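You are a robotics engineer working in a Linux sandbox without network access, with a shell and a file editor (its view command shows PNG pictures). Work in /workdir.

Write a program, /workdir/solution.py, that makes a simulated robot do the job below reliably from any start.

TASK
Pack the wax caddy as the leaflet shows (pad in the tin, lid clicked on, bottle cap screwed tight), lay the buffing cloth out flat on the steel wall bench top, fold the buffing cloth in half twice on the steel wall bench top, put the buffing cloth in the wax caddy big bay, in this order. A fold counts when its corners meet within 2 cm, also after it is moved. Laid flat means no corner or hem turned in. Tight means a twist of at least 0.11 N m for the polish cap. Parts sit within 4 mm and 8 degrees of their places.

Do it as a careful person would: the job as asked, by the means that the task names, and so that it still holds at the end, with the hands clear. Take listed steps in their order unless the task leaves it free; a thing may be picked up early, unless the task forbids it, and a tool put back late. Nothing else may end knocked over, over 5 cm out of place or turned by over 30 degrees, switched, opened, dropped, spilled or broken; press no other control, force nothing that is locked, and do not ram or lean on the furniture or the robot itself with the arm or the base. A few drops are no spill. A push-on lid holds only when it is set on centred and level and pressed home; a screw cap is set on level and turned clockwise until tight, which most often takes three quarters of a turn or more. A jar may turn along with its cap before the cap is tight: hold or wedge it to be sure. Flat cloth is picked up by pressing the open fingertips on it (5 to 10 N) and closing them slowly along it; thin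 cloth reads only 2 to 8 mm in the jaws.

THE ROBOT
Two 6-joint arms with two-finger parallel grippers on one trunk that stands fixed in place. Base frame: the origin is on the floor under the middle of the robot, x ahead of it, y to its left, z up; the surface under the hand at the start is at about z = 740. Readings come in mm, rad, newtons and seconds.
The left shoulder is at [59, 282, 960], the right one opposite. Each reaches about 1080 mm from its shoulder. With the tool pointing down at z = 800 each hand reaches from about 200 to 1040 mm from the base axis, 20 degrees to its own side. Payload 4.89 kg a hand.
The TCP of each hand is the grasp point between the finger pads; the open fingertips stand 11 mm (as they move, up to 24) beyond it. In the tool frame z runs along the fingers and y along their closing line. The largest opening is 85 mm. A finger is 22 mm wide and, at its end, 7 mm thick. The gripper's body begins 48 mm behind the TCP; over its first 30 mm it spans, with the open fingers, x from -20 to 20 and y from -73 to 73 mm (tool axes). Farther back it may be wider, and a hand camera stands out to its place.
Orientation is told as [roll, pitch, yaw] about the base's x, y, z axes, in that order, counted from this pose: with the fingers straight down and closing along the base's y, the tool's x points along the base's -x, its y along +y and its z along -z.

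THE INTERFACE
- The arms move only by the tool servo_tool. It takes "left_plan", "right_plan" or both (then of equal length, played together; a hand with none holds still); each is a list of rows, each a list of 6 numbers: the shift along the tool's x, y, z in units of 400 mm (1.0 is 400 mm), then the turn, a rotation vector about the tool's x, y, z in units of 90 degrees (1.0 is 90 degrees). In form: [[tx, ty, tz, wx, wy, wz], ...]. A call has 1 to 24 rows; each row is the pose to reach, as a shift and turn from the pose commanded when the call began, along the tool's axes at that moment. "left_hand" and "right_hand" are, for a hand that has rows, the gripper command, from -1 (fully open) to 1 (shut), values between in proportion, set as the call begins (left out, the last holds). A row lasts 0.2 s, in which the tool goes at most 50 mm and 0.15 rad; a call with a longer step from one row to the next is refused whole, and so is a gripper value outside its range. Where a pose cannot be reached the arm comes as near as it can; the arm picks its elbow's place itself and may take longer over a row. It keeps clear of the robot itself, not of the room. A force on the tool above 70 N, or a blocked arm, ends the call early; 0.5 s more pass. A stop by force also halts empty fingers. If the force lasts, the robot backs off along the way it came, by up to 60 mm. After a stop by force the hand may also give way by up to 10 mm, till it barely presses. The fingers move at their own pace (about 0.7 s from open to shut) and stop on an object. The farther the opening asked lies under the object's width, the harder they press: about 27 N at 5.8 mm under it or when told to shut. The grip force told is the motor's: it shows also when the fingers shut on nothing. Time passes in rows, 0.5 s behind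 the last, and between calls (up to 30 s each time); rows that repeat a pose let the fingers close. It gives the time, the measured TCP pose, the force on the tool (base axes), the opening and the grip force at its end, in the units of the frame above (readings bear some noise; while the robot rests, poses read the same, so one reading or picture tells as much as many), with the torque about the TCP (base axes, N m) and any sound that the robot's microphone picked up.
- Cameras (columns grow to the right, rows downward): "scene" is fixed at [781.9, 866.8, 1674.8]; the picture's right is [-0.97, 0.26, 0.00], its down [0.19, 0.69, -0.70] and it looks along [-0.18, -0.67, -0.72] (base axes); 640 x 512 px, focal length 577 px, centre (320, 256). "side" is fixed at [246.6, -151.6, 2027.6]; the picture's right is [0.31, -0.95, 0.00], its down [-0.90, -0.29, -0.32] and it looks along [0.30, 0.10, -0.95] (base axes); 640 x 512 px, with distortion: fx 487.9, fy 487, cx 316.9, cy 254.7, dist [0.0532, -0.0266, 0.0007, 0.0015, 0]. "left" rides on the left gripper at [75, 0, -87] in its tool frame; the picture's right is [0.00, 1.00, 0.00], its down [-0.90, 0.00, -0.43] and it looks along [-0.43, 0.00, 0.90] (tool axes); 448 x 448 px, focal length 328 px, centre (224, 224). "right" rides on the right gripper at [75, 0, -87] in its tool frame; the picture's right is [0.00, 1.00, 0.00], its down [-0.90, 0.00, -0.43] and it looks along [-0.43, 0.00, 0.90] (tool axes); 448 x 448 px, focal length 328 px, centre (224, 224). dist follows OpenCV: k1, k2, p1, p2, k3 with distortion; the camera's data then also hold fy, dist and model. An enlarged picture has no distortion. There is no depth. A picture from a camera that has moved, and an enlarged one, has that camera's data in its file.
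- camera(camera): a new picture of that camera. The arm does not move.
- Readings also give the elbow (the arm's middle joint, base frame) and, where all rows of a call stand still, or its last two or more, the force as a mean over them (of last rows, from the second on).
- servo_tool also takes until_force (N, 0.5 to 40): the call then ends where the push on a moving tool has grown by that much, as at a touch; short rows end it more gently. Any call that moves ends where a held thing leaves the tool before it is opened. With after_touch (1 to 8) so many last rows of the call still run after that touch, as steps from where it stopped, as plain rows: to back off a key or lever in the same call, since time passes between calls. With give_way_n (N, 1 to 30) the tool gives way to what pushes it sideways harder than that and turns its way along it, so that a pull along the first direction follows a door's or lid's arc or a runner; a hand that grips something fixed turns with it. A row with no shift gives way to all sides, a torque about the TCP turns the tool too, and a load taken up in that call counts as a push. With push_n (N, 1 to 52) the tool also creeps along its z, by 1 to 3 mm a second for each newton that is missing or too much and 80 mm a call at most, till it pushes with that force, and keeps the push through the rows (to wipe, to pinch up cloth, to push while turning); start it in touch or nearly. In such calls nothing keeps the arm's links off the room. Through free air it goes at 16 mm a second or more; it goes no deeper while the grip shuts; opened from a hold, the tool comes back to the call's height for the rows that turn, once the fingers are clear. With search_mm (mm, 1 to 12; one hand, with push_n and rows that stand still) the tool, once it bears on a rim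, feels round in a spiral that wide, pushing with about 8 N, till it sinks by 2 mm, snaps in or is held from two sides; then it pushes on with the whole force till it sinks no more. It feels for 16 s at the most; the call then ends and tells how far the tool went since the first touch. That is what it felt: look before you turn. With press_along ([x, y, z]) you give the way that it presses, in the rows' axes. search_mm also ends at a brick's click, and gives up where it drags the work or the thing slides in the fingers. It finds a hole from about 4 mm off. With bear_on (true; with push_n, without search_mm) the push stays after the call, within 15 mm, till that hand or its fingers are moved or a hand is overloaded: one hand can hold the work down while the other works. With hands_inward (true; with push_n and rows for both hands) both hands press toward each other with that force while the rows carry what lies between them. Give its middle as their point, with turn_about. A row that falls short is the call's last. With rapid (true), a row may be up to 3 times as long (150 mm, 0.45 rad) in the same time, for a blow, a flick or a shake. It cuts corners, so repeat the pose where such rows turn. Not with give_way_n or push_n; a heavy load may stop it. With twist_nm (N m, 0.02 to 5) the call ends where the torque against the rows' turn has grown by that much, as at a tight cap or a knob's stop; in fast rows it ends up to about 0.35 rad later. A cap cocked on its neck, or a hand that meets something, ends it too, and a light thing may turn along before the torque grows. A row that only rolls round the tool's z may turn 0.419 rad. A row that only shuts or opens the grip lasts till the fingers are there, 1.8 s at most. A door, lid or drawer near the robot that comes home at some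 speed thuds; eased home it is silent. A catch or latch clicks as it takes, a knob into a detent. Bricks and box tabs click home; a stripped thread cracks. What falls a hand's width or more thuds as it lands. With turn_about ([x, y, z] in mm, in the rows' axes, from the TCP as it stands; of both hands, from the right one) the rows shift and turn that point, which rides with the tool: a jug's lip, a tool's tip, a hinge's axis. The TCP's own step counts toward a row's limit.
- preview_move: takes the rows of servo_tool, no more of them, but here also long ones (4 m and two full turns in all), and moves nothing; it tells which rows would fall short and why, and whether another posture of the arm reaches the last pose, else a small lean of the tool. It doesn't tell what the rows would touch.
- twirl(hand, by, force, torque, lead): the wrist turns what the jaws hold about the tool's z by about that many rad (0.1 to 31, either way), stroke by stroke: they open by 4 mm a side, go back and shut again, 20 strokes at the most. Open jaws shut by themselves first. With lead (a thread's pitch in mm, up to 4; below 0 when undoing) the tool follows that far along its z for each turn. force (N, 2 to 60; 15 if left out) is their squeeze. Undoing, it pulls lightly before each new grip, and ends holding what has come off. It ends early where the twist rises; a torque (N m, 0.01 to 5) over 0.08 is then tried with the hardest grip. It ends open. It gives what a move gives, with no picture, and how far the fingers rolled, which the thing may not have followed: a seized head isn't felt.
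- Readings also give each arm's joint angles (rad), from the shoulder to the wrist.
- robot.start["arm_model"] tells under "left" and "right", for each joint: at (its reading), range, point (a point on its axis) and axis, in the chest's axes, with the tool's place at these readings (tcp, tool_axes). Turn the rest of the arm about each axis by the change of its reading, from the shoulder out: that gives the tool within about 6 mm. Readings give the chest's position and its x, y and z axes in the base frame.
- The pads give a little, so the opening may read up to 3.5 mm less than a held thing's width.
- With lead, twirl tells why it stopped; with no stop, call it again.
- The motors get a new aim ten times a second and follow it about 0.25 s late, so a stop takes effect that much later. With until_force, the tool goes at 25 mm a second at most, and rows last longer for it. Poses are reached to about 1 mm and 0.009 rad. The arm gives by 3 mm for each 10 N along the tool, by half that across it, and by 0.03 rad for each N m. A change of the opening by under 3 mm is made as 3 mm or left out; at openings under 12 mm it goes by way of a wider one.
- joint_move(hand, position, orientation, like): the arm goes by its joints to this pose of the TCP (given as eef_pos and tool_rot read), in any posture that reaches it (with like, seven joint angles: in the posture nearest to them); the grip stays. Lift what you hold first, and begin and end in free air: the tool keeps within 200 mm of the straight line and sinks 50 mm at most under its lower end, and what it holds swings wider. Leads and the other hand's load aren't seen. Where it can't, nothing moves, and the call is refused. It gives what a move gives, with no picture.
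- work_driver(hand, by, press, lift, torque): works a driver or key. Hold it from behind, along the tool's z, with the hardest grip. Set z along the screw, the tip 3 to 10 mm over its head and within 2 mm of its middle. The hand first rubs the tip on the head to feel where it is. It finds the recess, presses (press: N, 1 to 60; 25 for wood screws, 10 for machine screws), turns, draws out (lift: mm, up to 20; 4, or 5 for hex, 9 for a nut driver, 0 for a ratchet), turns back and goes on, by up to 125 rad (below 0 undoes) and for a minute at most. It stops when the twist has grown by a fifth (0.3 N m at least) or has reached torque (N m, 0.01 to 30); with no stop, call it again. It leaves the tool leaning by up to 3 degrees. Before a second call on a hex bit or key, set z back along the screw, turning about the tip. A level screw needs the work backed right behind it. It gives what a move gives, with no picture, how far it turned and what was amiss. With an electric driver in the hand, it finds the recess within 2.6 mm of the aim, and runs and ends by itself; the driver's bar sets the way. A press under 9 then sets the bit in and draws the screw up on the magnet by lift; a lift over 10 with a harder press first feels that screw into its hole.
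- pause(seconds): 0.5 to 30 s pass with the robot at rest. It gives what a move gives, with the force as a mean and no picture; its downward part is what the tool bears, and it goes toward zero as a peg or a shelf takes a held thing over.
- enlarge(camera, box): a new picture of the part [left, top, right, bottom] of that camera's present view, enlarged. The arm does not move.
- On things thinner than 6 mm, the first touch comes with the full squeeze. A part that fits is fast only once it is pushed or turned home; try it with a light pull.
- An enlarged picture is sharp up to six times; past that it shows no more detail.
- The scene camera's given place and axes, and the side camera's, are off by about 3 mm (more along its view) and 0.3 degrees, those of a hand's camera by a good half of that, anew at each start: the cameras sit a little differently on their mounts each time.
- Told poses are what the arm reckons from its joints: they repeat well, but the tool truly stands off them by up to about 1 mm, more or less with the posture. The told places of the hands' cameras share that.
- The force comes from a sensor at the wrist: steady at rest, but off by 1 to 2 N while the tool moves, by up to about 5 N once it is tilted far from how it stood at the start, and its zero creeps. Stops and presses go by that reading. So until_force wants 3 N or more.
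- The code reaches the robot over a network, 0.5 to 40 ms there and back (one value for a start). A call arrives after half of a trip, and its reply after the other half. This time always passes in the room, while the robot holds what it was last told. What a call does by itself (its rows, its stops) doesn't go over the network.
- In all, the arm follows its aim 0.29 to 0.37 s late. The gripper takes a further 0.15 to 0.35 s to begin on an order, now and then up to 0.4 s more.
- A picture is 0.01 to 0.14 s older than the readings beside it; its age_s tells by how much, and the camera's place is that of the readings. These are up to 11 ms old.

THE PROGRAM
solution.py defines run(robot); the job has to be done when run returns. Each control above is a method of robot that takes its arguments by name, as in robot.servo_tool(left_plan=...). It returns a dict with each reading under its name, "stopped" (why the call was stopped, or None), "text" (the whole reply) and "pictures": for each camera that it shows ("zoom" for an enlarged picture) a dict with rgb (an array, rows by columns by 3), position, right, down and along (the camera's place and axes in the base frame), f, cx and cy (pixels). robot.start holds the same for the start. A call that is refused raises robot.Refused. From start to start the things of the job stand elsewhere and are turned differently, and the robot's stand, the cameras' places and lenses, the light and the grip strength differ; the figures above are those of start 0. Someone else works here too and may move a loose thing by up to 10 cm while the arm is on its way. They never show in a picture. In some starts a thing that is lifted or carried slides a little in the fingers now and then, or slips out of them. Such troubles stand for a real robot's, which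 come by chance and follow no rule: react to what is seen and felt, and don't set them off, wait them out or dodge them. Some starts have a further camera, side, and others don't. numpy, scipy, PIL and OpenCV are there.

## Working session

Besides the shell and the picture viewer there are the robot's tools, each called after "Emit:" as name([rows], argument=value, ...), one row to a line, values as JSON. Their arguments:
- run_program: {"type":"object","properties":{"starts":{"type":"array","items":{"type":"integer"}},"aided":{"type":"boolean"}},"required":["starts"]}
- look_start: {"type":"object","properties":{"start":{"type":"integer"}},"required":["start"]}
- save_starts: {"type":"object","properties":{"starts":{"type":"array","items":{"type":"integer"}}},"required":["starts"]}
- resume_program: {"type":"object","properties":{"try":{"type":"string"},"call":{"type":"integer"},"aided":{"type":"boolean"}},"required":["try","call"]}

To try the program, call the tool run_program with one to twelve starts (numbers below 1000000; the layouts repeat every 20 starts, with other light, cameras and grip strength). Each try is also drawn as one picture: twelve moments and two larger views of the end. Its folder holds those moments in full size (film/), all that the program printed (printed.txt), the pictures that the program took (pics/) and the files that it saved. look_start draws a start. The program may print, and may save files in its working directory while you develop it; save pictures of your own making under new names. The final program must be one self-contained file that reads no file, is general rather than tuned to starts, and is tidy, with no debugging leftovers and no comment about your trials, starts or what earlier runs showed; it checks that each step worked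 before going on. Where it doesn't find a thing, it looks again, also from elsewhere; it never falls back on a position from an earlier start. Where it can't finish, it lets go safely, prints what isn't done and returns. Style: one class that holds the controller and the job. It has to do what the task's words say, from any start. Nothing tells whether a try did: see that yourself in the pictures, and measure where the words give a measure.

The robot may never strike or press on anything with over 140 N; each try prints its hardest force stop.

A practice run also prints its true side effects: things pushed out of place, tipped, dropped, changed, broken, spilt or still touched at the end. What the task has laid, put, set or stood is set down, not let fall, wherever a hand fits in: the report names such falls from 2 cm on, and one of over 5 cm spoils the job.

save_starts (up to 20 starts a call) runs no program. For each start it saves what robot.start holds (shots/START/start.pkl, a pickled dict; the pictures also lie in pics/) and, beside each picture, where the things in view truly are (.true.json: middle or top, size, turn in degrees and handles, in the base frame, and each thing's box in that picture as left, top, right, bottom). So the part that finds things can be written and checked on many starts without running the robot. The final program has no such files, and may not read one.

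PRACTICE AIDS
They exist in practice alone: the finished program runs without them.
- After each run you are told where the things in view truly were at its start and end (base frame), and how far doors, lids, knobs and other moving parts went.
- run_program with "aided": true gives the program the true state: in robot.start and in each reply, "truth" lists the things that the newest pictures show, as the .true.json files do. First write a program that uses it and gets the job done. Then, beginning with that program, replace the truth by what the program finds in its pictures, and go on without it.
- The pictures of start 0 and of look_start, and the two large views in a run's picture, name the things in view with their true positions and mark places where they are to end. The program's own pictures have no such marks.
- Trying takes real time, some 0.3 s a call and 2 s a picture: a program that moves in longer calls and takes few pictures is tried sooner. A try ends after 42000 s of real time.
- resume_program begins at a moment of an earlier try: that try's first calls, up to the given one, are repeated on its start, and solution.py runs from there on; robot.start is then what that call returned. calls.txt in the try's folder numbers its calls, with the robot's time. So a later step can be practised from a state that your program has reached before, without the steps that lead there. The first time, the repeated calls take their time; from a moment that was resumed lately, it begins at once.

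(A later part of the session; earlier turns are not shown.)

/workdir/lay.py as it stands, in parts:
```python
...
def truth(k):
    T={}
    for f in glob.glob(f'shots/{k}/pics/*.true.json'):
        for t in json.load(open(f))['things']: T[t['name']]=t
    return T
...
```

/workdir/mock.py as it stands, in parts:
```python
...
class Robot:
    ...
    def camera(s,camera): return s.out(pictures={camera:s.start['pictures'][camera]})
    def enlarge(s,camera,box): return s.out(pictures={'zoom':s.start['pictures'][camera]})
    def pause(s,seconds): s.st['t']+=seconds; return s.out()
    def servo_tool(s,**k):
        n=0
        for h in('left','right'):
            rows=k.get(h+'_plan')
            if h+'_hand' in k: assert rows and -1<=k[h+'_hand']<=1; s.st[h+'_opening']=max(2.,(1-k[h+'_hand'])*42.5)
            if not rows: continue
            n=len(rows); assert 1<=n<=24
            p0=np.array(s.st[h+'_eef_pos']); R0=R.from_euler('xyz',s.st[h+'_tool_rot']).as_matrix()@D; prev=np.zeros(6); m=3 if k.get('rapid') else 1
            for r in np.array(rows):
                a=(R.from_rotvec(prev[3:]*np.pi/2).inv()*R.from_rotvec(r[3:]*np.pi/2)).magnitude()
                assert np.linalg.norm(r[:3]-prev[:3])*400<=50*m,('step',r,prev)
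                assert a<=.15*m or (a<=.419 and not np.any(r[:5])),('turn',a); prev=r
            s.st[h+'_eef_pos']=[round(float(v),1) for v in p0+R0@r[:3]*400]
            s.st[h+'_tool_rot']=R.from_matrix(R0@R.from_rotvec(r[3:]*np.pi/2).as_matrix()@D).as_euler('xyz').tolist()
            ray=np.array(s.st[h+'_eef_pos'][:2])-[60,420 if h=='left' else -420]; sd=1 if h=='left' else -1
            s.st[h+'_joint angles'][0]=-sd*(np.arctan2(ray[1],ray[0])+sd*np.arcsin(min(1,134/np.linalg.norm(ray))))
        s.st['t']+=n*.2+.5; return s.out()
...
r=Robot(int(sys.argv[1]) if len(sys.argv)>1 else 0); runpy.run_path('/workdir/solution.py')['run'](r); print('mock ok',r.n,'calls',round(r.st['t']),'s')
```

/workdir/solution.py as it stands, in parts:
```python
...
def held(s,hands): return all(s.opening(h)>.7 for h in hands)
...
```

View /workdir/m1.png

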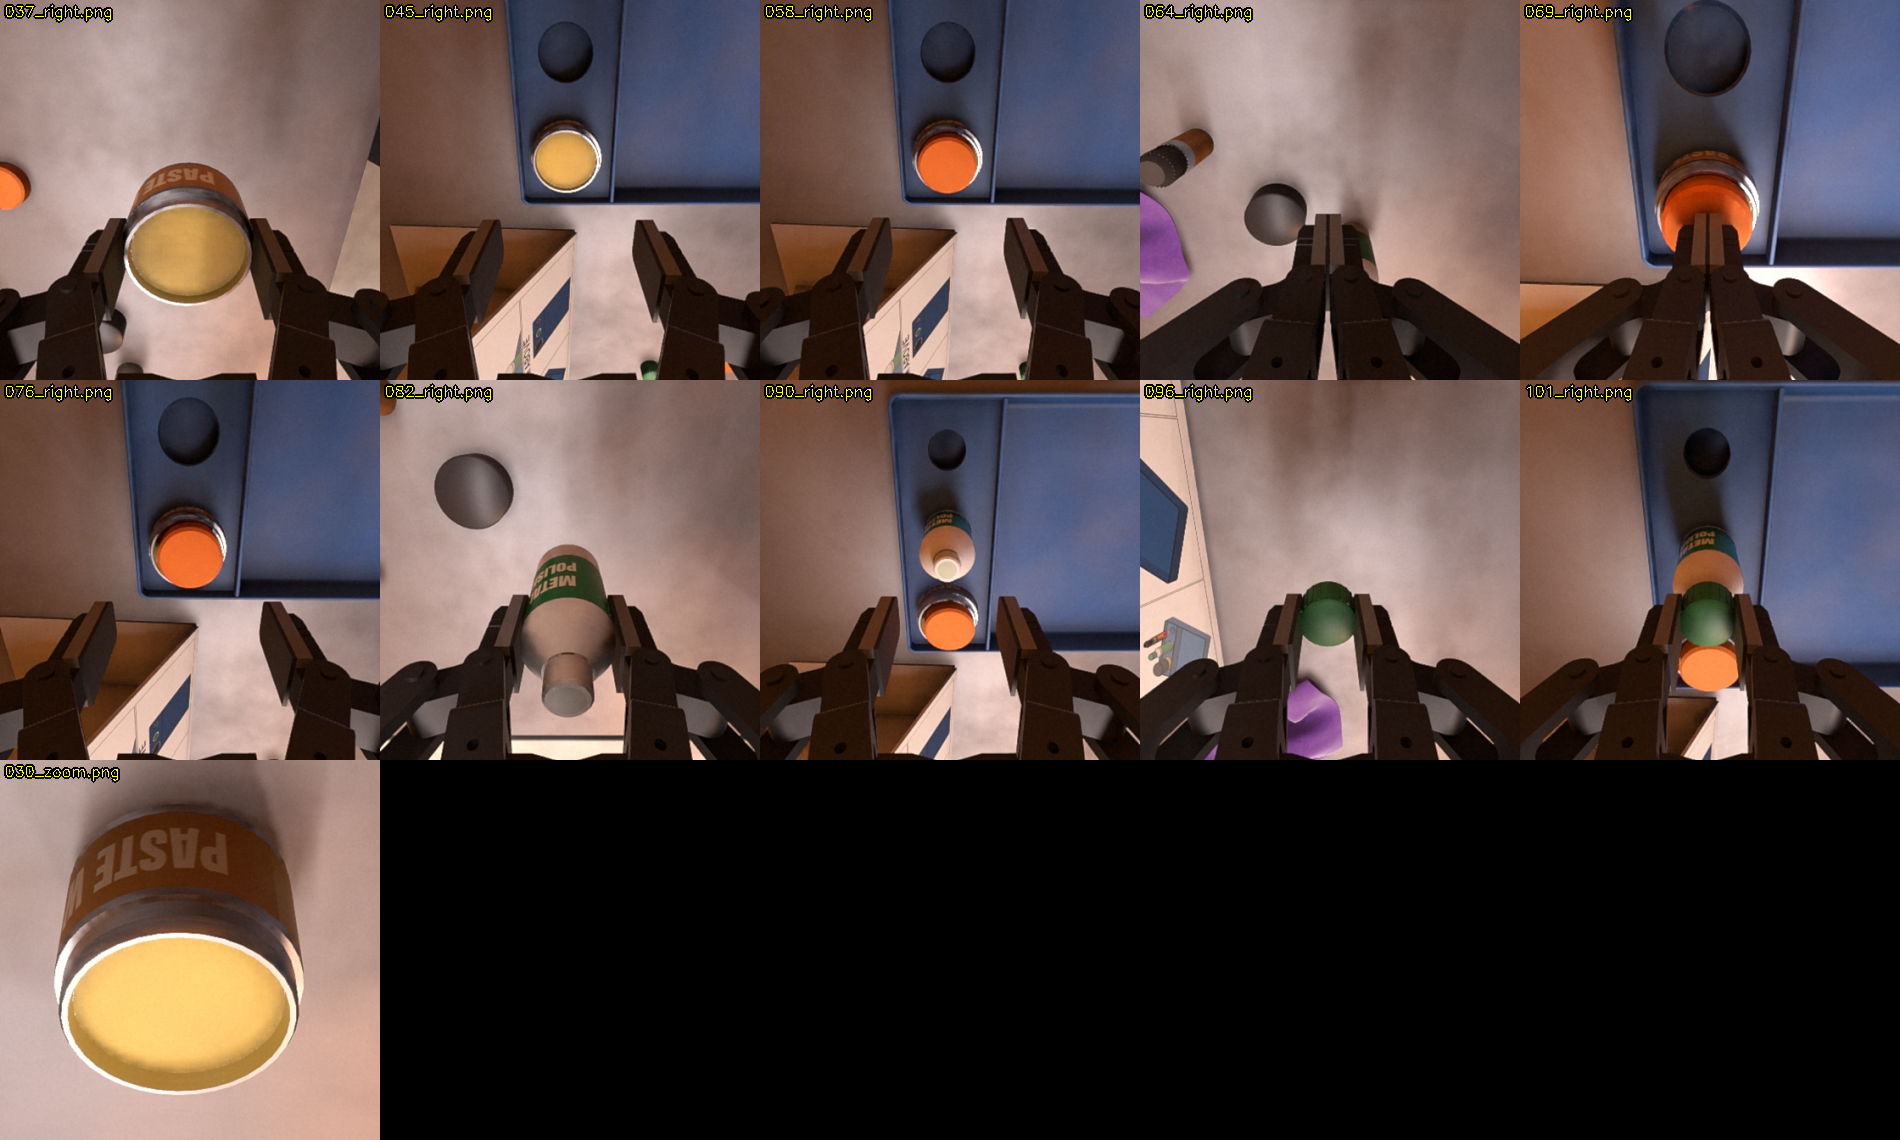

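```bash
cd /workdir && for r in 011 010; do echo "=== $r"; sed -n '/^def run/,$p' runs/${r}_start0/solution.py; cut -c1-220 runs/${r}_start0/printed.txt | tail -40; done; python3 -c "
from lay import *
print([truth(k)['steel wall bench top']['top'][:2] for k in range(20)])
print(truth(7)['polish cap'],truth(7)['buffing cloth'])"
```

```text
=== 011
def run(robot):
    s=Base(robot); T0=time.time()
    def say(tag,h,r): s.say('%4.0f %s'%(time.time()-T0,tag),h,r)
    def tr(*n):
        s.zoom_at('scene',[841,-360,800],60); print([(t['name'],t['centre'],t['yaw'],t['tilt'],t['foot_top_z']) for t in map(s.truth,n) if t])
    h='right'
    def turn(by,n,push,**kw):
        p=s.pos(h); y=s.yaw(h)
        r=s.servo({h:[(p,ori(y-by*i/n)) for i in range(1,n+1)]},push_n=push,**kw); say('turn',h,r); return r
    turn(2.1,6,7); turn(2.1,6,7)
    p=s.pos(h); s.move(h,p+[0,0,2]); s.grip(h,36); s.move(h,[841,-391,880])
    for stroke in range(4):
        by=2.6-s.yaw(h); n=int(by/.4)+1
        s.note(robot.servo_tool(right_plan=[[0,0,0,0,0,-by*i/n/(np.pi/2)] for i in range(1,n+1)],right_hand=1.)); say('rolled',h,None)
        s.move(h,[841,-391,870],ori(2.6))
        r=s.move(h,[841,-391,858],step=3,until_force=5); say('touch',h,r)
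        r=s.grip(h,0,rows=3,push_n=48)
        r=turn(2.6,13,48,twist_nm=.06)
        if not r['stopped']: r=turn(2.6,13,48,twist_nm=.06)
        tr('polish cap','polish bottle')
        if r['stopped']: break
        p=s.pos(h); s.move(h,p+[0,0,22])
    for k in range(6):
        r=turn(.08,2,48); tr('polish cap','polish bottle')
        if s.state['right_wrist_torque'][2]>.28: break
    r=s.note(robot.pause(seconds=.5)); say('p',h,r)
    p=s.pos(h); s.move(h,[p[0],p[1],930]); tr('polish cap','polish bottle','wax caddy')
  10 turn t 146.3 [841.1, -392.0, 854.0] [0.0, -0.002, -0.534] F [-0.7, -0.8, 5.4] T [0.05, 0.13, 0.05] open 24.8 27.1 | None []
  20 turn t 148.2 [841.1, -391.6, 852.9] [0.0, 0.004, -2.635] F [0.4, 0.1, 5.1] T [-0.01, -0.02, 0.04] open 24.8 26.7 | None []
  43 rolled t 154.7 [840.5, -391.5, 879.9] [0.0, -0.007, 2.606] F [-0.3, -0.4, 0.0] T [0.06, -0.02, 0.0] open 0.0 21.4 | None None
  51 touch t 156.9 [841.1, -391.0, 866.2] [-0.004, 0.002, 2.595] F [-0.3, -0.1, 0.9] T [0.06, 0.0, 0.01] open 0.0 21.9 | stopped in row 4 (right hand): the force on the tool changed by as much as was asked; the commanded
  79 turn t 162.1 [843.6, -390.3, 864.6] [-0.005, -0.012, -0.004] F [-2.4, 1.0, 47.3] T [0.07, 0.31, -0.06] open 0.0 17.3 | None []
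 105 turn t 167.4 [844.2, -392.4, 864.0] [0.005, -0.005, -2.529] F [-1.2, -0.3, 3.4] T [-0.01, 0.08, -0.02] open 0.0 19.8 | stopped in row 13 (right hand): the torque grew by the amount asked; the commanded pose is now t
[('polish cap', [844.0, -391.0, 831.0], 144.0, 1, [822.0, 840.0]), ('polish bottle', [843.0, -391.0, 789.0], 102.0, 1, [744.0, 833.0])]
 114 turn t 168.6 [844.5, -392.6, 863.7] [0.005, -0.002, -2.606] F [-5.5, 0.5, 26.7] T [-0.08, 0.32, 0.1] open 0.0 16.8 | None []
[('polish cap', [844.0, -391.0, 831.0], 141.0, 1, [822.0, 839.0]), ('polish bottle', [844.0, -391.0, 788.0], 100.0, 1, [744.0, 833.0])]
 123 turn t 169.8 [844.9, -392.4, 863.5] [0.002, -0.001, -2.685] F [-10.2, -1.2, 45.2] T [-0.14, 0.51, 0.1] open 0.0 17.2 | None []
[('polish cap', [844.0, -390.0, 831.0], 137.0, 1, [822.0, 839.0]), ('polish bottle', [844.0, -390.0, 788.0], 100.0, 1, [744.0, 833.0])]
 131 turn t 171.0 [844.9, -392.5, 863.4] [0.003, 0.002, -2.763] F [-11.9, -0.9, 48.5] T [-0.17, 0.64, 0.13] open 0.0 17.2 | None []
[('polish cap', [845.0, -390.0, 831.0], 132.0, 1, [822.0, 839.0]), ('polish bottle', [844.0, -390.0, 788.0], 99.0, 1, [743.0, 833.0])]
 139 turn t 172.1 [844.9, -392.5, 863.3] [-0.003, 0.003, -2.836] F [-11.4, 0.5, 48.8] T [-0.04, 0.57, 0.16] open 0.0 17.2 | None []
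[('polish cap', [845.0, -390.0, 831.0], 128.0, 1, [822.0, 839.0]), ('polish bottle', [844.0, -390.0, 788.0], 98.0, 1, [743.0, 833.0])]
 147 turn t 173.3 [845.0, -392.2, 863.3] [0.0, 0.0, -2.918] F [-10.7, 0.8, 48.6] T [-0.02, 0.6, 0.17] open 0.0 17.0 | None []
[('polish cap', [845.0, -390.0, 830.0], 124.0, 1, [822.0, 839.0]), ('polish bottle', [844.0, -390.0, 788.0], 97.0, 1, [743.0, 833.0])]
 155 turn t 174.5 [845.0, -392.1, 863.3] [-0.002, -0.002, -3.0] F [-10.7, 0.4, 46.9] T [0.01, 0.56, 0.17] open 0.0 17.4 | None []
[('polish cap', [845.0, -390.0, 830.0], 119.0, 1, [822.0, 839.0]), ('polish bottle', [844.0, -390.0, 788.0], 97.0, 1, [743.0, 833.0])]
 163 p t 175.7 [845.1, -392.1, 863.3] [-0.002, -0.002, -3.004] F [-10.4, 0.4, 46.6] T [0.03, 0.53, 0.07] open 0.0 16.8 | None []
[('polish cap', [844.0, -390.0, 831.0], 119.0, 0, [822.0, 839.0]), ('polish bottle', [844.0, -390.0, 788.0], 96.0, 0, [744.0, 833.0]), ('wax caddy', [732.0, -380.0, 755.0], -90.0, 0, [740.0, 770.0])]
=== 010
def run(robot):
    s=Base(robot); T0=time.time()
    def say(tag,h,r): s.say('%4.0f %s'%(time.time()-T0,tag),h,r)
    def tr(*n):
        s.zoom_at('scene',[841,-360,800],60); print([(t['name'],t['centre'],t['yaw'],t['tilt'],t['foot_top_z']) for t in map(s.truth,n) if t])
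    h='right'
    def turn(by,n,push,**kw):
        p=s.pos(h); y=s.yaw(h)
        r=s.servo({h:[(p,ori(y-by*i/n)) for i in range(1,n+1)]},push_n=push,**kw); say('turn',h,r); return r
    turn(2.1,6,7); turn(2.1,6,7)
    p=s.pos(h); s.move(h,p+[0,0,2]); s.grip(h,36); s.move(h,[841,-391,880])
    for stroke in range(4):
        y=s.yaw(h); n=int((2.6-y)/.4)+1; ys=np.linspace(y,2.6,n+1)[1:]
        for part in (ys[:7],ys[7:]):
            if len(part): s.servo({h:[(np.array([841,-391,872.]),ori(a)) for a in part]},{h:0})
        r=s.move(h,[841,-391,858],step=3,until_force=5); say('touch',h,r)
        r=s.grip(h,0,rows=3,push_n=48)
        r=turn(2.6,13,48,twist_nm=.06)
        if not r['stopped']: r=turn(2.6,13,48,twist_nm=.06)
        tr('polish cap','polish bottle')
        if r['stopped']: break
        p=s.pos(h); s.move(h,p+[0,0,22])
    for k in range(6):
        r=turn(.08,2,48); tr('polish cap','polish bottle')
        if s.state['right_wrist_torque'][2]>.28: break
    r=s.note(robot.pause(seconds=.5)); say('p',h,r)
    p=s.pos(h); s.move(h,[p[0],p[1],930]); tr('polish cap','polish bottle','wax caddy')
  12 turn t 146.3 [841.1, -391.9, 854.0] [0.0, 0.0, -0.532] F [-0.4, -0.8, 4.8] T [-0.09, 0.06, 0.03] open 24.8 27.1 | None []
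  22 turn t 148.2 [841.4, -391.6, 852.9] [0.0, 0.002, -2.635] F [-0.7, -0.1, 5.3] T [0.06, 0.01, 0.04] open 24.8 26.7 | None []
Traceback (most recent call last):
  File "solution.py", line 78, in run
    if len(part): s.servo({h:[(np.array([841,-391,872.]),ori(a)) for a in part]},{h:0})
                  ~~~~~~~^^^^^^^^^^^^^^^^^^^^^^^^^^^^^^^^^^^^^^^^^^^^^^^^^^^^^^^^^^^^^^
  File "solution.py", line 26, in servo
    return s.note(s.robot.servo_tool(**kw))
                  ~~~~~~~~~~~~~~~~~~^^^^^^
Refused: row 1 steps farther than a row can; nothing moved
[[680.0, -45.0], [630.0, -45.0], [680.0, 5.0], [630.0, -45.0], [580.0, 5.0], [680.0, -45.0], [580.0, -45.0], [730.0, -95.0], [580.0, 55.0], [630.0, -95.0], [580.0, -45.0], [630.0, -145.0], [680.0, -95.0], [680.0, -45.0], [580.0, -45.0], [680.0, -95.0], [580.0, 5.0], [580.0, -45.0], [580.0, 5.0], [580.0, -45.0]]
{'name': 'polish cap', 'centre': [687.0, 273.0, 748.0], 'size': [25.0, 25.0, 17.0], 'yaw': 59.0, 'tilt': 0, 'foot_top_z': [740.0, 757.0], 'box': [203, 179, 221, 199]} {'name': 'buffing cloth', 'centre': [803.0, 330.0, 756.0], 'corners': [[910.0, 379.0, 741.0], [720.0, 387.0, 749.0], [678.0, 267.0, 770.0], [886.0, 275.0, 755.0]], 'top_z': 800.0, 'own_corners': [[896.0, 383.0, 741.0], [886.0, 275.0, 755.0], [696.0, 309.0, 742.0], [802.0, 412.0, 741.0]], 'lies_open': 0.31, 'box': [202, 177, 305, 319]}
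```

```bash
cd /workdir && mv src/base.py exps/base.py 2>/dev/null; cat > src/00_head.py <<'E'
from collections import namedtuple

import cv2
import numpy as np
from scipy import ndimage
from scipy.optimize import least_squares
from scipy.spatial.transform import Rotation

HANDS = ("left", "right")
OTHER = {"left": "right", "right": "left"}
SIDE = {"left": 1, "right": -1}
ARM_BASE = {"left": np.array([60.0, 420.0]), "right": np.array([60.0, -420.0])}
PARKED = {"left": (400.0, 540.0), "right": (400.0, -420.0)}
REACH = 800.0
DOWN = np.diag([-1.0, 1.0, -1.0])
LENS = np.array([75.0, 0.0, -87.0])
TABLE = 740.0
QUARTER = np.pi / 2

# bite: how high over its foot the fingertips take a part. well, mouth, seat: where it goes,
# the height at which its foot enters and the height at which it rests. yaw: of the hand there.
Part = namedtuple("Part", "width height bite well mouth seat yaw")
PARTS = {
    "tin": Part(56, 38, 21, "big well", 760, 744, 0.8),
    "pad": Part(44, 16, 6.5, "big well", 782, 778, 0.8),
    "lid": Part(58, 24, 8, "big well", 782, 775.5, 0.8),
    "bottle": Part(38, 89, 40, "middle well", 760, 744, 0.8),
    "cap": Part(25, 17, 4, "middle well", 833, 827, 2.2),
    "brush": Part(27, 76, 32, "small well", 760, 744, QUARTER),
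}
# Places in the caddy, from its middle, along its long side and to the left of that.
CADDY = {"big well": (111, 65.5), "middle well": (111, -11), "small well": (111, -76), "bay": (-39, 0)}


class Unfinished(Exception):
    """A step could not be done."""

E
cat > src/10_motion.py <<'E'

class WaxKitJob:
    """Controller and job. A pose is [x, y, z, roll, pitch, yaw] in the base frame (mm, rad)."""

    def __init__(self, robot):
        self.robot = robot
        self.state = dict(robot.start)
        self.loose = {}
        self.caddy = {}
        self.leaflet = None
        self.cloth = None
        self.lens_error = {hand: np.zeros(2) for hand in HANDS}

    # ------------------------------------------------------------------ readings

    def note(self, reply):
        self.state.update(reply)
        return reply

    def pose(self, hand):
        """The measured pose, its yaw counted within the range of the last joint."""
        roll, pitch, yaw = self.state[hand + "_tool_rot"]
        heading = -SIDE[hand] * self.state[hand + "_joint angles"][0]
        return np.array([*self.state[hand + "_eef_pos"], roll, pitch, heading + self.wrap(yaw - heading)])

    def force(self, hand):
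        return np.array(self.state[hand + "_contact_force"])

    def opening(self, hand):
        return self.state[hand + "_opening"]

    # ------------------------------------------------------------------ geometry

    @staticmethod
    def wrap(angle, period=2 * np.pi):
        return (angle + period / 2) % period - period / 2

    @staticmethod
    def unit(vector):
        return np.asarray(vector, float) / max(np.linalg.norm(vector), 1e-9)

    @staticmethod
    def turned(vectors, angle):
        return np.asarray(vectors, float) @ [[np.cos(angle), np.sin(angle)], [-np.sin(angle), np.cos(angle)]]

    @staticmethod
    def bearing(vector):
        return np.arctan2(vector[1], vector[0])

    @staticmethod
    def axes(pose):
        return Rotation.from_euler("xyz", pose[3:]).as_matrix() @ DOWN

    @staticmethod
    def at(xy, z, yaw):
        return np.array([xy[0], xy[1], z, 0.0, 0.0, yaw])

    @staticmethod
    def tip(opening):
        """How far the fingertips stand beyond the TCP at this opening."""
        return 24.3 - 57.15 + np.sqrt(57.15 ** 2 - (opening / 2 - 6) ** 2)

    @staticmethod
    def heading(hand, xy):
        """The yaw at which the last joint is in the middle of its range when the hand is at xy."""
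        ray = np.asarray(xy[:2]) - ARM_BASE[hand]
        return np.arctan2(ray[1], ray[0]) + SIDE[hand] * np.arcsin(min(1.0, 134 / np.linalg.norm(ray)))

    @staticmethod
    def stretch(hand, xy):
        return np.linalg.norm(np.asarray(xy[:2]) - ARM_BASE[hand])

    # -------------------------------------------------------------------- motion

    def play(self, tracks, grips=None, **options):
        """Runs equally long lists of poses, one for each hand that moves."""
        for hand, width in (grips or {}).items():
            options[hand + "_hand"] = float(np.clip(1 - width / 42.5, -1, 1))
        done, total = 0, len(next(iter(tracks.values())))
        while True:
            starts = {hand: self.pose(hand) for hand in tracks}
            count = min(24, total - done)
            while count > 1 and any(abs(t[done + count - 1][5] - starts[h][5]) > 3.0 for h, t in tracks.items()):
                count -= 1
            for hand, track in tracks.items():
                back = self.axes(starts[hand]).T
                options[hand + "_plan"] = [
                    [*map(float, back @ (pose[:3] - starts[hand][:3]) / 400),
                     *map(float, Rotation.from_matrix(back @ self.axes(pose)).as_rotvec() / QUARTER)]
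                    for pose in track[done:done + count]]
            reply = self.note(self.robot.servo_tool(**options))
            done += count
            if done == total or reply["stopped"]:
                return reply
            tracks = self.bridged(tracks, done, options.get("rapid", False))
            total = len(next(iter(tracks.values())))

    def bridged(self, tracks, done, rapid):
        """The tracks with rows added where a hand lags too far behind its next row."""
        rows = self.between({h: self.pose(h) for h in tracks}, {h: t[done] for h, t in tracks.items()},
                            140 if rapid else 48, 0.42 if rapid else 0.14)
        return {hand: track[:done] + rows[hand] + track[done + 1:] for hand, track in tracks.items()}

    @staticmethod
    def between(starts, ends, step, turn):
        count = max(max(np.linalg.norm((ends[h] - starts[h])[:3]) / step,
                        np.linalg.norm((ends[h] - starts[h])[3:]) / turn) for h in starts)
        count = max(1, int(np.ceil(count)))
        return {h: list(np.linspace(starts[h], ends[h], count + 1)[1:]) for h in starts}

    def follow(self, paths, step=45.0, turn=0.14, hold=0, grips=None, **options):
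        """Moves one or both hands through their waypoints in straight lines."""
        tracks = {hand: [] for hand in paths}
        last = {hand: self.pose(hand) for hand in paths}
        for index in range(len(next(iter(paths.values())))):
            ends = {hand: np.array(path[index], float) for hand, path in paths.items()}
            for hand, rows in self.between(last, ends, step, turn).items():
                tracks[hand] += rows
            last = ends
        return self.play({h: t + [t[-1]] * hold for h, t in tracks.items()}, grips, **options)

    def move(self, hand, *poses, grip=None, **options):
        return self.follow({hand: poses}, grips=None if grip is None else {hand: grip}, **options)

    def fly(self, paths, grips=None):
        """A brisk move of empty hands through free air."""
        return self.follow(paths, step=90.0, turn=0.36, hold=1, grips=grips, rapid=True)

    def stand(self, grips, rows=1, **options):
        """Sets the grip of hands that stand still."""
        return self.play({hand: [self.pose(hand)] * rows for hand in grips}, grips, **options)

    def raised(self, hand, z):
        pose = self.pose(hand)
        pose[2] = max(pose[2], z)
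        return pose

    def detour(self, hand, goal, z):
        """Waypoints up to height z, round the leaflet and on to the goal."""
        start = self.raised(hand, z)
        over = np.array([*goal[:2], max(z, goal[2]), *goal[3:]])
        way = [start, over, goal]
        if self.leaflet is not None and abs(start[1] - goal[1]) > 30:
            front, (right, left) = self.leaflet[:, 0].min() - 75, self.leaflet[:, 1]
            if min(start[1], goal[1]) < left + 100 and max(start[1], goal[1]) > right - 100:
                way[1:1] = [np.array([min(pose[0], front), *pose[1:]]) for pose in (start, over)]
        kept = [self.pose(hand)]
        for pose in way[:-1]:
            if min(np.abs(pose - other).max() for other in (kept[-1], goal)) > 3:
                kept.append(pose)
        return kept[1:] + [goal]

    def travel(self, hand, goal, grip=None):
        """Takes an empty hand over everything that stands on the bench."""
        self.fly({hand: self.detour(hand, goal, 890)}, None if grip is None else {hand: grip})

    def park(self, hand):
        goal = self.at(PARKED[hand], 1040, 0.0)
        if np.linalg.norm((self.pose(hand) - goal)[:3]) > 20:
            self.travel(hand, goal)
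E
cat > src/20_camera.py <<'E'

    # ------------------------------------------------------------------- cameras

    def picture(self, hand, around=None, half=None):
        """A picture of a hand's camera, enlarged to half (mm) on each side of a point if one is given."""
        if around is None:
            return self.note(self.robot.camera(camera=hand))["pictures"][hand]
        pose = self.pose(hand)
        axes = self.axes(pose)
        lens = {"position": pose[:3] + axes @ LENS, "right": axes[:, 1], "down": axes @ [-0.902, 0, -0.431],
                "along": axes @ [-0.431, 0, 0.902], "f": 328, "cx": 224, "cy": 224}
        size = np.clip(half * 328 / ((np.asarray(around) - lens["position"]) @ lens["along"]), 38, 223)
        middle = np.clip(self.project(lens, around), size, 448 - size)
        box = [int(round(edge)) for edge in (*(middle - size), *(middle + size))]
        return self.note(self.robot.enlarge(camera=hand, box=box))["pictures"]["zoom"]

    def eye(self, xy, height, offset=(0, 0)):
        """The pose in which the camera, so high over the bench and so far aside, sees xy clear of the fingers."""
        pose = np.array([0, 0, 0, -np.arctan2(offset[1], height), 0.235 + np.arctan2(offset[0], height), 0])
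        pose[:3] = [xy[0] + offset[0], xy[1] + offset[1], TABLE + height] - self.axes(pose) @ LENS
        return pose

    def overhead(self, xy, z, yaw):
        """The upright pose in which the camera stands 200 mm straight over a point."""
        return self.at(xy + self.turned([LENS[0], 0], yaw), z + 200 + LENS[2], yaw)

    @staticmethod
    def project(pic, points):
        """Pixel coordinates (column, row) of points of the base frame."""
        ray = np.asarray(points, float) - pic["position"]
        depth = np.maximum(ray @ pic["along"], 1e-3)
        return np.stack([pic["cx"] + pic["f"] * (ray @ pic["right"]) / depth,
                         pic["cy"] + pic["f"] * (ray @ pic["down"]) / depth], -1) - 0.5

    @staticmethod
    def unproject(pic, pixels, z):
        """The points (x, y) at height z that these pixels show."""
        pixels = np.asarray(pixels, float) + 0.5
        ray = pic["along"] + ((pixels[..., :1] - pic["cx"]) * pic["right"]
                              + (pixels[..., 1:] - pic["cy"]) * pic["down"]) / pic["f"]
        return (pic["position"] + ray * (z - pic["position"][2]) / ray[..., 2:])[..., :2]
E
cat > src/40_pack.py <<'E'

    # ------------------------------------------------------------ handling parts

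    def obstacles(self, skip):
        """Upright cylinders (x, y, radius, top) round what stands on the bench."""
        found = [[*xy, PARTS[name].width / 2, TABLE + PARTS[name].height]
                 for name, xy in self.loose.items() if name != skip]
        found += [[*xy, 8, TABLE + 35] for xy in self.cloth[::12]]
        back = self.turned(self.unit(self.leaflet[1] - self.leaflet[0]), -QUARTER)
        found += [[*(foot + back * depth), 8, TABLE + 20 + depth * 2.75]
                  for foot in np.linspace(*self.leaflet, 30) for depth in range(0, 100, 12)]
        return np.array(found)

    def clearance(self, pose, opening, obstacles):
        """The least gap between an upright hand and the obstacles."""
        hand = [[0, 0, 42, 48], [-80, 0, 28, 62], [42, 0, 22, 62], [0, 0, 65, 150]]
        for side in (-1, 1):
            hand += [[0, side * (opening / 2 + 2), 11, -24], [0, side * (opening / 2 + 13), 14, 12],
                     [0, side * (40 + opening / 6), 20, 35]]
        hand = np.array(hand, float)
        across = np.linalg.norm(pose[:2] + self.turned(hand[:, None, :2], pose[5]) - obstacles[:, :2], axis=2)
        return np.maximum(across - hand[:, 2:3] - obstacles[:, 2], pose[2] + hand[:, 3:] - obstacles[:, 3]).min()

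    def free_pose(self, hand, pose_at, opening, skip, wish):
        """Of the poses that pose_at gives for each yaw, one that is clear, in reach and near the wished yaw."""
        obstacles = self.obstacles(skip)

        def merit(pose):
            return (min(25, self.clearance(pose, opening, obstacles)) - 3 * abs(pose[5] - wish)
                    - max(0, self.stretch(hand, pose) - REACH - 30)
                    - 100 * max(0, abs(pose[5] - self.heading(hand, pose)) - 2.6))
        return max((pose_at(yaw) for yaw in np.radians(np.arange(-135, 136, 15))), key=merit)

    def holds(self, hand, name):
        return abs(self.opening(hand) - PARTS[name].width + 1) < 3.5

    def grip_height(self, name, foot):
        return foot + PARTS[name].bite + self.tip(PARTS[name].width)

    def pick(self, hand, name):
        """Takes a part from where it was last seen; False if it is not there or not held."""
        part = PARTS[name]
        top, opening = TABLE + part.height, part.width + 16
        wish = -QUARTER if hand == "right" else self.heading(hand, self.loose[name])
        view = self.free_pose(hand, lambda yaw: self.overhead(self.loose[name], top, yaw), opening, name, wish)
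        self.travel(hand, view, opening)
        xy = self.centre(hand, name, self.loose[name], top)
        if xy is None:
            return False
        self.loose[name] = xy
        grasp = self.free_pose(hand, lambda yaw: self.at(xy, self.grip_height(name, TABLE), yaw), opening, name, view[5])
        self.move(hand, self.at(xy, view[2], grasp[5]), self.at(xy, top + 15 + self.tip(opening), grasp[5]), hold=1)
        if not self.between_fingers(hand, name, xy, top):
            return False
        self.move(hand, grasp, step=5, until_force=5)
        if self.pose(hand)[2] > grasp[2] + 3:
            return False
        self.stand({hand: 0})
        self.say("gripped " + name, [hand])  # dev
        if not self.holds(hand, name):
            self.stand({hand: opening})
            return False
        self.move(hand, self.raised(hand, grasp[2] + 20), step=10)
        return self.holds(hand, name)

    def carry(self, hand, name, goal):
        """Brings the held part to the goal; False if it left the fingers."""
        way = self.detour(hand, goal, self.grip_height(name, 852))
        reply = self.move(hand, *way, hold=1)
        self.say("carried " + name, [hand])  # dev
        return self.holds(hand, name) and not reply["stopped"]

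    def let_go(self, hand, name, margin=6):
        """Takes the load off the held part, opens a little and rises."""
        load = self.force(hand)[2]
        if load > 6:
            self.move(hand, self.pose(hand) + [0, 0, 0.3 * (load - 3), 0, 0, 0])
        self.stand({hand: PARTS[name].width + margin})
        self.move(hand, self.raised(hand, self.pose(hand)[2] + PARTS[name].height - PARTS[name].bite + 12), step=15)

    def free_spot(self, name):
        """A clear place on the bench that both hands reach."""
        obstacles = self.obstacles(name)
        spots = self.caddy["bay"] + np.mgrid[-270:60:15, 215:520:15].reshape(2, -1).T

        def merit(xy):
            gap = (np.linalg.norm(obstacles[:, :2] - xy, axis=1) - obstacles[:, 2]).min()
            return (min(gap, 115) - 0.05 * np.linalg.norm(xy - self.loose[name]) - max(0, 340 - xy[0])
                    - sum(max(0, self.stretch(hand, xy) - REACH + 110) for hand in HANDS))
        return max(spots, key=merit)

    def set_down(self, hand, name):
        """Stands the held part on a clear place of the bench."""
        spot = self.free_spot(name)
        rest = self.free_pose(hand, lambda yaw: self.at(spot, self.grip_height(name, TABLE), yaw),
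                              PARTS[name].width + 10, name, self.pose(hand)[5])
        if self.carry(hand, name, rest + [0, 0, 16, 0, 0, 0]):
            self.move(hand, rest - [0, 0, 2, 0, 0, 0], step=3, until_force=4)
            self.say("set down " + name, [hand])  # dev
            self.let_go(hand, name, 10)
            self.loose[name] = spot

    def fetch(self, name):
        """Ends with the part in the right hand; the left one brings it nearer if need be."""
        for _ in range(8):
            if name not in self.loose:
                self.search(name)
            hand = "right" if self.stretch("right", self.loose[name]) < REACH else "left"
            self.park(OTHER[hand])
            if not self.pick(hand, name):
                self.look_again(hand, name)
            elif hand == "right":
                return
            else:
                self.set_down(hand, name)
        raise Unfinished(f"the {name} could not be picked up")

    # ------------------------------------------------------------------- packing

    def insert(self, name):
        """Puts the part that the right hand holds into its seat and keeps hold of it."""
        part = PARTS[name]
        below = {"pad": "tin", "lid": "tin", "cap": "bottle"}.get(name, part.well)
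        view = self.overhead(self.caddy[part.well], part.mouth, -QUARTER)
        view[2] = max(view[2], self.grip_height(name, 800))
        if not self.carry("right", name, view):
            return False
        xy = self.centre("right", below, self.caddy[part.well], part.mouth)
        if xy is None:
            return False
        self.caddy[part.well] = xy
        seat = self.at(xy, self.grip_height(name, part.seat), part.yaw)
        above = self.at(xy, self.grip_height(name, part.mouth + 12), part.yaw)
        self.move("right", self.at(view, view[2], part.yaw), self.at(xy, view[2], part.yaw), above, hold=1)
        self.move("right", seat - [0, 0, 2.5, 0, 0, 0], step=2.5, until_force=4)
        self.say("lowered " + name + " gap %.1f" % (self.pose("right")[2] - seat[2]), ["right"])  # dev
        if self.holds("right", name) and self.pose("right")[2] > seat[2] + 3:
            self.play({"right": [self.pose("right")] * 2}, push_n=10, search_mm=4)
            self.say("searched gap %.1f" % (self.pose("right")[2] - seat[2]) + self.state["text"][:300], ["right"])  # dev
        return self.holds("right", name) and self.pose("right")[2] < seat[2] + 3

    def pack(self, name):
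        for _ in range(4):
            self.fetch(name)
            if self.insert(name):
                del self.loose[name]
                return
            if self.holds("right", name):
                self.set_down("right", name)
            else:
                self.look_again("right", name)
        raise Unfinished(f"the {name} would not go into its place")

    def touch_top(self, xy, top, yaw):
        """Rests the shut fingertips of the right hand on the top of a packed part."""
        self.fly({"right": [self.raised("right", top + 40), self.at(xy, top + 40, yaw)]}, {"right": 0})
        self.move("right", self.at(xy, top + 30, yaw))
        self.move("right", self.at(xy, top + 20, yaw), step=2.5, until_force=4)

    def press_lid(self):
        """Presses the lid home and tells whether it clicked."""
        self.touch_top(self.caddy["big well"], 800, PARTS["lid"].yaw)
        for push in (30, 48):
            reply = self.stand({"right": 0}, rows=6, push_n=push)
            self.say("pressed lid", ["right"])  # dev
            if "heard: snap" in reply["text"]:
                break
        self.move("right", self.raised("right", 860), step=10)
        return "heard: snap" in reply["text"]

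    def screw(self, by, push):
        """Turns the pressing right hand clockwise, easing off what pushes it sideways."""
        start = self.pose("right")
        ease = np.clip(0.15 * self.force("right")[:2], -1.5, 1.5)
        self.move("right", start + [*ease, 0, 0, 0, -by], turn=0.125, push_n=push)
        self.say("screwed %.2f" % self.pose("right")[5] + str(self.state["right_wrist_torque"]), ["right"])  # dev
        return self.state["right_wrist_torque"][2]

    def tighten_cap(self):
        """Starts the held cap, then turns it with the fingertips, whose push keeps the bottle from turning."""
        xy = self.caddy["middle well"]
        for _ in range(2):
            self.screw(2.2, 7)
        self.let_go("right", "cap", 10)
        for _ in range(3):
            self.touch_top(xy, 842, self.heading("right", xy) + 2.7)
            self.stand({"right": 0}, rows=3, push_n=48)
            twists = []
            while len(twists) < 11 and not (len(twists) > 1 and min(twists[-2:]) > 0.16):
                twists.append(self.screw(0.48, 48))
            self.move("right", self.raised("right", 890), step=10)
            if min(twists[-2:]) > 0.16:
                return True
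        return False
E
cat > src/dev.py <<'E'


import time, json
TRUE={'tin':'paste wax tin','pad':'applicator pad','lid':'wax tin lid','bottle':'polish bottle','cap':'polish cap','brush':'detail brush'}
class Dev(WaxKitJob):
    def __init__(s, robot):
        super().__init__(robot); s.T0=time.time(); s.f=open('log.txt','a'); s.T={}; s.n=0; s.tag='x'; s.note(robot.start)
        if 'left_eef_pos' not in s.state: s.note(robot.pause(seconds=.5))
    def note(s,r):
        for t in r.get('truth') or []: s.T[t['name']]=t
        return super().note(r)
    def log(s,*a):
        np.set_printoptions(precision=1,suppress=True,linewidth=250)
        print('[%4.0f %5.1f]'%(time.time()-s.T0,s.state['t']),*a,file=s.f,flush=True)
    def truth(s,name):
        for t in s.state.get('truth') or []:
            if t['name']==TRUE.get(name,name): return t
    def say(s,tag,hands=HANDS):
        st=s.state
        s.log(tag,*[f"| {h[0]} {st[h+'_eef_pos']} F{st[h+'_contact_force']} o{st[h+'_opening']} g{st[h+'_grip_force']}" for h in hands],(st['stopped'] or '')[:70],[l for l in st['text'].split('\n') if 'heard' in l] or '')
    def picture(s,hand,around=None,half=None):
        import inspect
        pic=super().picture(hand,around,half); s.n+=1
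        fr=inspect.stack()[1]; 
        for fr in inspect.stack()[1:]:
            if not fr.function.startswith('<'): break
        name='p%03d_%s_%s'%(s.n,fr.function,str(fr.frame.f_locals.get('name','')).replace(' ',''))
        d={k:(v.tolist() if isinstance(v,np.ndarray) else v) for k,v in pic.items() if k!='rgb'}
        d.update(truth=s.state.get('truth'),cloth=s.truth('buffing cloth'),known=s.T,hand=hand,pose=s.pose(hand).tolist(),opening=s.opening(hand),t=s.state['t'],around=None if around is None else [float(v) for v in around])
        cv2.imwrite(name+'.png',pic['rgb'][:,:,::-1]); json.dump(d,open(name+'.json','w')); return pic
    def corners(s,tag=''):
        c=s.truth('buffing cloth')
        if c is None: s.log(tag,'no cloth truth'); return None
        s.log(tag,[[int(v) for v in p] for p in c['own_corners']],c['lies_open'],c['top_z']); return np.array(c['own_corners'])
E
cat > exp.py <<'E'
class Aided(Dev):
    def survey(s):
        s.fly({h:[s.raised(h,1100)] for h in HANDS},{h:85 for h in HANDS})
        for (lx,ly),(rx,ry) in [((430,430),(430,-130)),((720,430),(720,-130)),((720,130),(720,-430)),((430,130),(430,-430))]:
            s.fly({'left':[s.eye([lx,ly],520,(-40,0))],'right':[s.eye([rx,ry],520,(-40,0))]})
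            for h in HANDS: s.picture(h)
        s.loose={n:np.array(s.T[t]['centre'][:2]) for n,t in TRUE.items() if t in s.T}
        c=np.array(s.T['wax caddy']['centre'][:2]); s.caddy={k:c+v for k,v in CADDY.items()}
        L=s.T['leaflet']; a=np.radians(L['yaw']+90); s.leaflet=np.array(L['centre'][:2])+s.turned([[-96.5,-210],[-96.5,210]],a)
        C=np.array(s.T['buffing cloth']['corners'])[:,:2]; s.cloth=np.vstack([np.linspace(C[i],C[(i+1)%4],150) for i in range(4)])
    def centre(s,hand,name,xy,z):
        s.picture(hand,[*xy,z],48)
        if name in CADDY: 
            t=s.T['wax caddy']; return np.array(t['centre'][:2])+s.turned(CADDY[name],np.radians(t['yaw']+90))
        t=s.truth(name) or s.T[TRUE[name]]; s.log('centre',name,t['centre'],t['tilt'],t['foot_top_z'])
        if t['tilt']>15: s.picture(hand); raise Unfinished('tipped '+name)
        return np.array(t['centre'][:2]) if np.linalg.norm(t['centre'][:2]-xy)<10 else None
    def between_fingers(s,hand,name,xy,top):
        s.picture(hand); t=s.truth(name); return t is not None and np.linalg.norm(t['centre'][:2]-xy)<3
    def look_again(s,hand,name):
        s.say('look again '+name,[hand]); xy=s.loose[name]
        if s.opening(hand)<5: xy=s.pose(hand)[:2]
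        s.travel(hand,s.eye(xy,400,(-60,0)),85); s.picture(hand); t=s.truth(name); s.log(t)
        s.loose[name]=np.array(s.T[TRUE[name]]['centre'][:2])
    def carry(s,hand,name,goal):
        s.picture(hand); t=s.truth(name); p=s.pose(hand)
        if t: s.log('lifted',name,t['centre'][:2]-p[:2],round(t['foot_top_z'][0]-(p[2]-s.grip_height(name,0)),1),t['tilt'])
        ok=super().carry(hand,name,goal); s.picture(hand); t=s.truth(name); p=s.pose(hand)
        if t: s.log('in hand',name,ok,t['centre'][:2]-p[:2],round(t['foot_top_z'][0]-(p[2]-s.grip_height(name,0)),1),t['tilt'])
        return ok
    def check(s,name):
        p=PARTS[name]; s.travel('right',s.overhead(s.caddy[p.well],p.seat+p.height,-QUARTER)); s.picture('right',[*s.caddy[p.well],p.seat+p.height],48)
        t=s.truth(name); s.log('CHECK',name,t and (t['centre'][:2]-s.caddy[p.well],t['foot_top_z'],t['tilt']),s.T['wax caddy']['centre'])
def run(robot):
    s=Aided(robot); s.survey()
    for yaw in (QUARTER,-QUARTER):
        s.travel('right',s.overhead(s.caddy['small well'],760,yaw)); s.centre('right','small well',s.caddy['small well'],760)
    try:
        for name in PARTS:
            s.pack(name)
            if name=='cap': s.log('tight',s.tighten_cap())
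            else: s.let_go('right',name)
            if name=='lid': s.check(name); s.log('click',s.press_lid())
            s.check(name)
    except Unfinished as e: s.log('UNFINISHED',e)
    s.park('right'); s.log('end')
E
cat > mk.sh <<'E'
#!/bin/bash
cd /workdir
if [ -n "$1" ]; then cat src/[0-8]*.py src/dev.py $1 > solution.py; else cat src/[0-9]*.py | grep -v '# dev$' > solution.py; fi
python3 -m py_compile solution.py && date
E
python3 - <<'E'
import re
s=open('/workdir/mock.py').read()
s=s.replace("s.st[h+'_opening']=max(2.,(1-k[h+'_hand'])*42.5)","s.st[h+'_opening']=max(s.width(h),(1-k[h+'_hand'])*42.5)")
s=s.replace("    def pause(","""    def width(s,h):
        for t in s.st['truth']:
            if 'tilt' in t and np.linalg.norm(np.array(t['centre'][:2])-s.st[h+'_eef_pos'][:2])<8 and s.st[h+'_eef_pos'][2]<830: s.held[h]=t; return t['size'][0]
        return 2.
    def pause(""").replace("s.n=0\n","s.n=0; s.held={}\n")
s=s.replace("            s.st[h+'_tool_rot']=","            if h in s.held and s.st[h+'_opening']>s.held[h]['size'][0]+1: del s.held[h]\n            if h in s.held: s.held[h]['centre'][:2]=s.st[h+'_eef_pos'][:2]\n            s.st[h+'_tool_rot']=")
open('/workdir/mock.py','w').write(s)
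E
./mk.sh exp.py && python3 mock.py 0 2>&1 | tail -5; python3 mock.py 5 2>&1 | tail -1; cut -c1-150 /tmp/mock/log.txt | head -30
```

```text
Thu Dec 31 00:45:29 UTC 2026
mock ok 136 calls 154 s
mock ok 151 calls 167 s
[   0  16.2] centre tin [663.0, 386.0, 759.0] 0 [740.0, 778.0]
[   0  20.9] gripped tin | l [663.0, 386.0, 780.9] F[0.0, 0.0, 0.0] o56.0 g0.1  
[   0  21.8] lifted tin [0. 0.] -20.0 0
[   0  25.7] carried tin | l [451.0, 0.0, 796.9] F[0.0, 0.0, 0.0] o56.0 g0.1  
[   0  25.7] in hand tin True [0. 0.] -16.0 0
[   0  27.6] set down tin | l [451.0, 0.0, 778.9] F[0.0, 0.0, 0.0] o56.0 g0.1  
[   0  33.2] centre tin [451.0, 0.0, 759.0] 0 [740.0, 778.0]
[   0  37.1] gripped tin | r [451.0, 0.0, 780.9] F[0.0, 0.0, 0.0] o56.0 g0.1  
[   0  38.0] lifted tin [0. 0.] -20.0 0
[   0  42.3] carried tin | r [841.0, -389.5, 873.0] F[0.0, 0.0, 0.0] o56.0 g0.1  
[   0  42.3] in hand tin True [0. 0.] -92.1 0
[   0  50.3] lowered tin gap -2.5 | r [841.0, -314.5, 782.4] F[0.0, 0.0, 0.0] o56.0 g0.1  
[   0  54.2] CHECK tin (array([0., 0.]), [740.0, 778.0], 0) [730.0, -380.0, 755.0]
[   0  58.8] centre pad [796.0, -22.0, 748.0] 0 [740.0, 756.0]
[   0  63.7] gripped pad | l [796.0, -22.0, 768.5] F[0.0, 0.0, 0.0] o44.0 g0.1  
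[   0  64.8] lifted pad [0. 0.] -20.0 0
[   0  68.3] carried pad | l [511.0, -90.0, 784.5] F[0.0, 0.0, 0.0] o44.0 g0.1  
[   1  68.3] in hand pad True [0. 0.] -16.0 0
[   1  70.0] set down pad | l [511.0, -90.0, 766.5] F[0.0, 0.0, 0.0] o44.0 g0.1  
[   1  76.2] centre pad [511.0, -90.0, 748.0] 0 [740.0, 756.0]
[   1  79.9] gripped pad | r [511.0, -90.0, 768.5] F[0.0, 0.0, 0.0] o44.0 g0.1  
[   1  81.0] lifted pad [0. 0.] -20.0 0
[   1  84.5] carried pad | r [841.0, -389.5, 895.0] F[0.0, 0.0, 0.0] o44.0 g0.1  
[   1  84.5] in hand pad True [0. 0.] -126.5 0
[   1  84.5] centre tin [841.0, -314.5, 759.0] 0 [740.0, 778.0]
[   1  91.5] lowered pad gap -2.5 | r [841.0, -314.5, 804.0] F[0.0, 0.0, 0.0] o44.0 g0.1  
[   1  95.4] CHECK pad (array([0., 0.]), [740.0, 756.0], 0) [730.0, -380.0, 755.0]
[   1  97.5] centre lid [595.0, 28.0, 752.0] 0 [740.0, 764.0]
[   1 101.4] gripped lid | r [595.0, 28.0, 767.5] F[0.0, 0.0, 0.0] o58.0 g0.1  
[   1 102.3] lifted lid [0. 0.] -20.0 0
```

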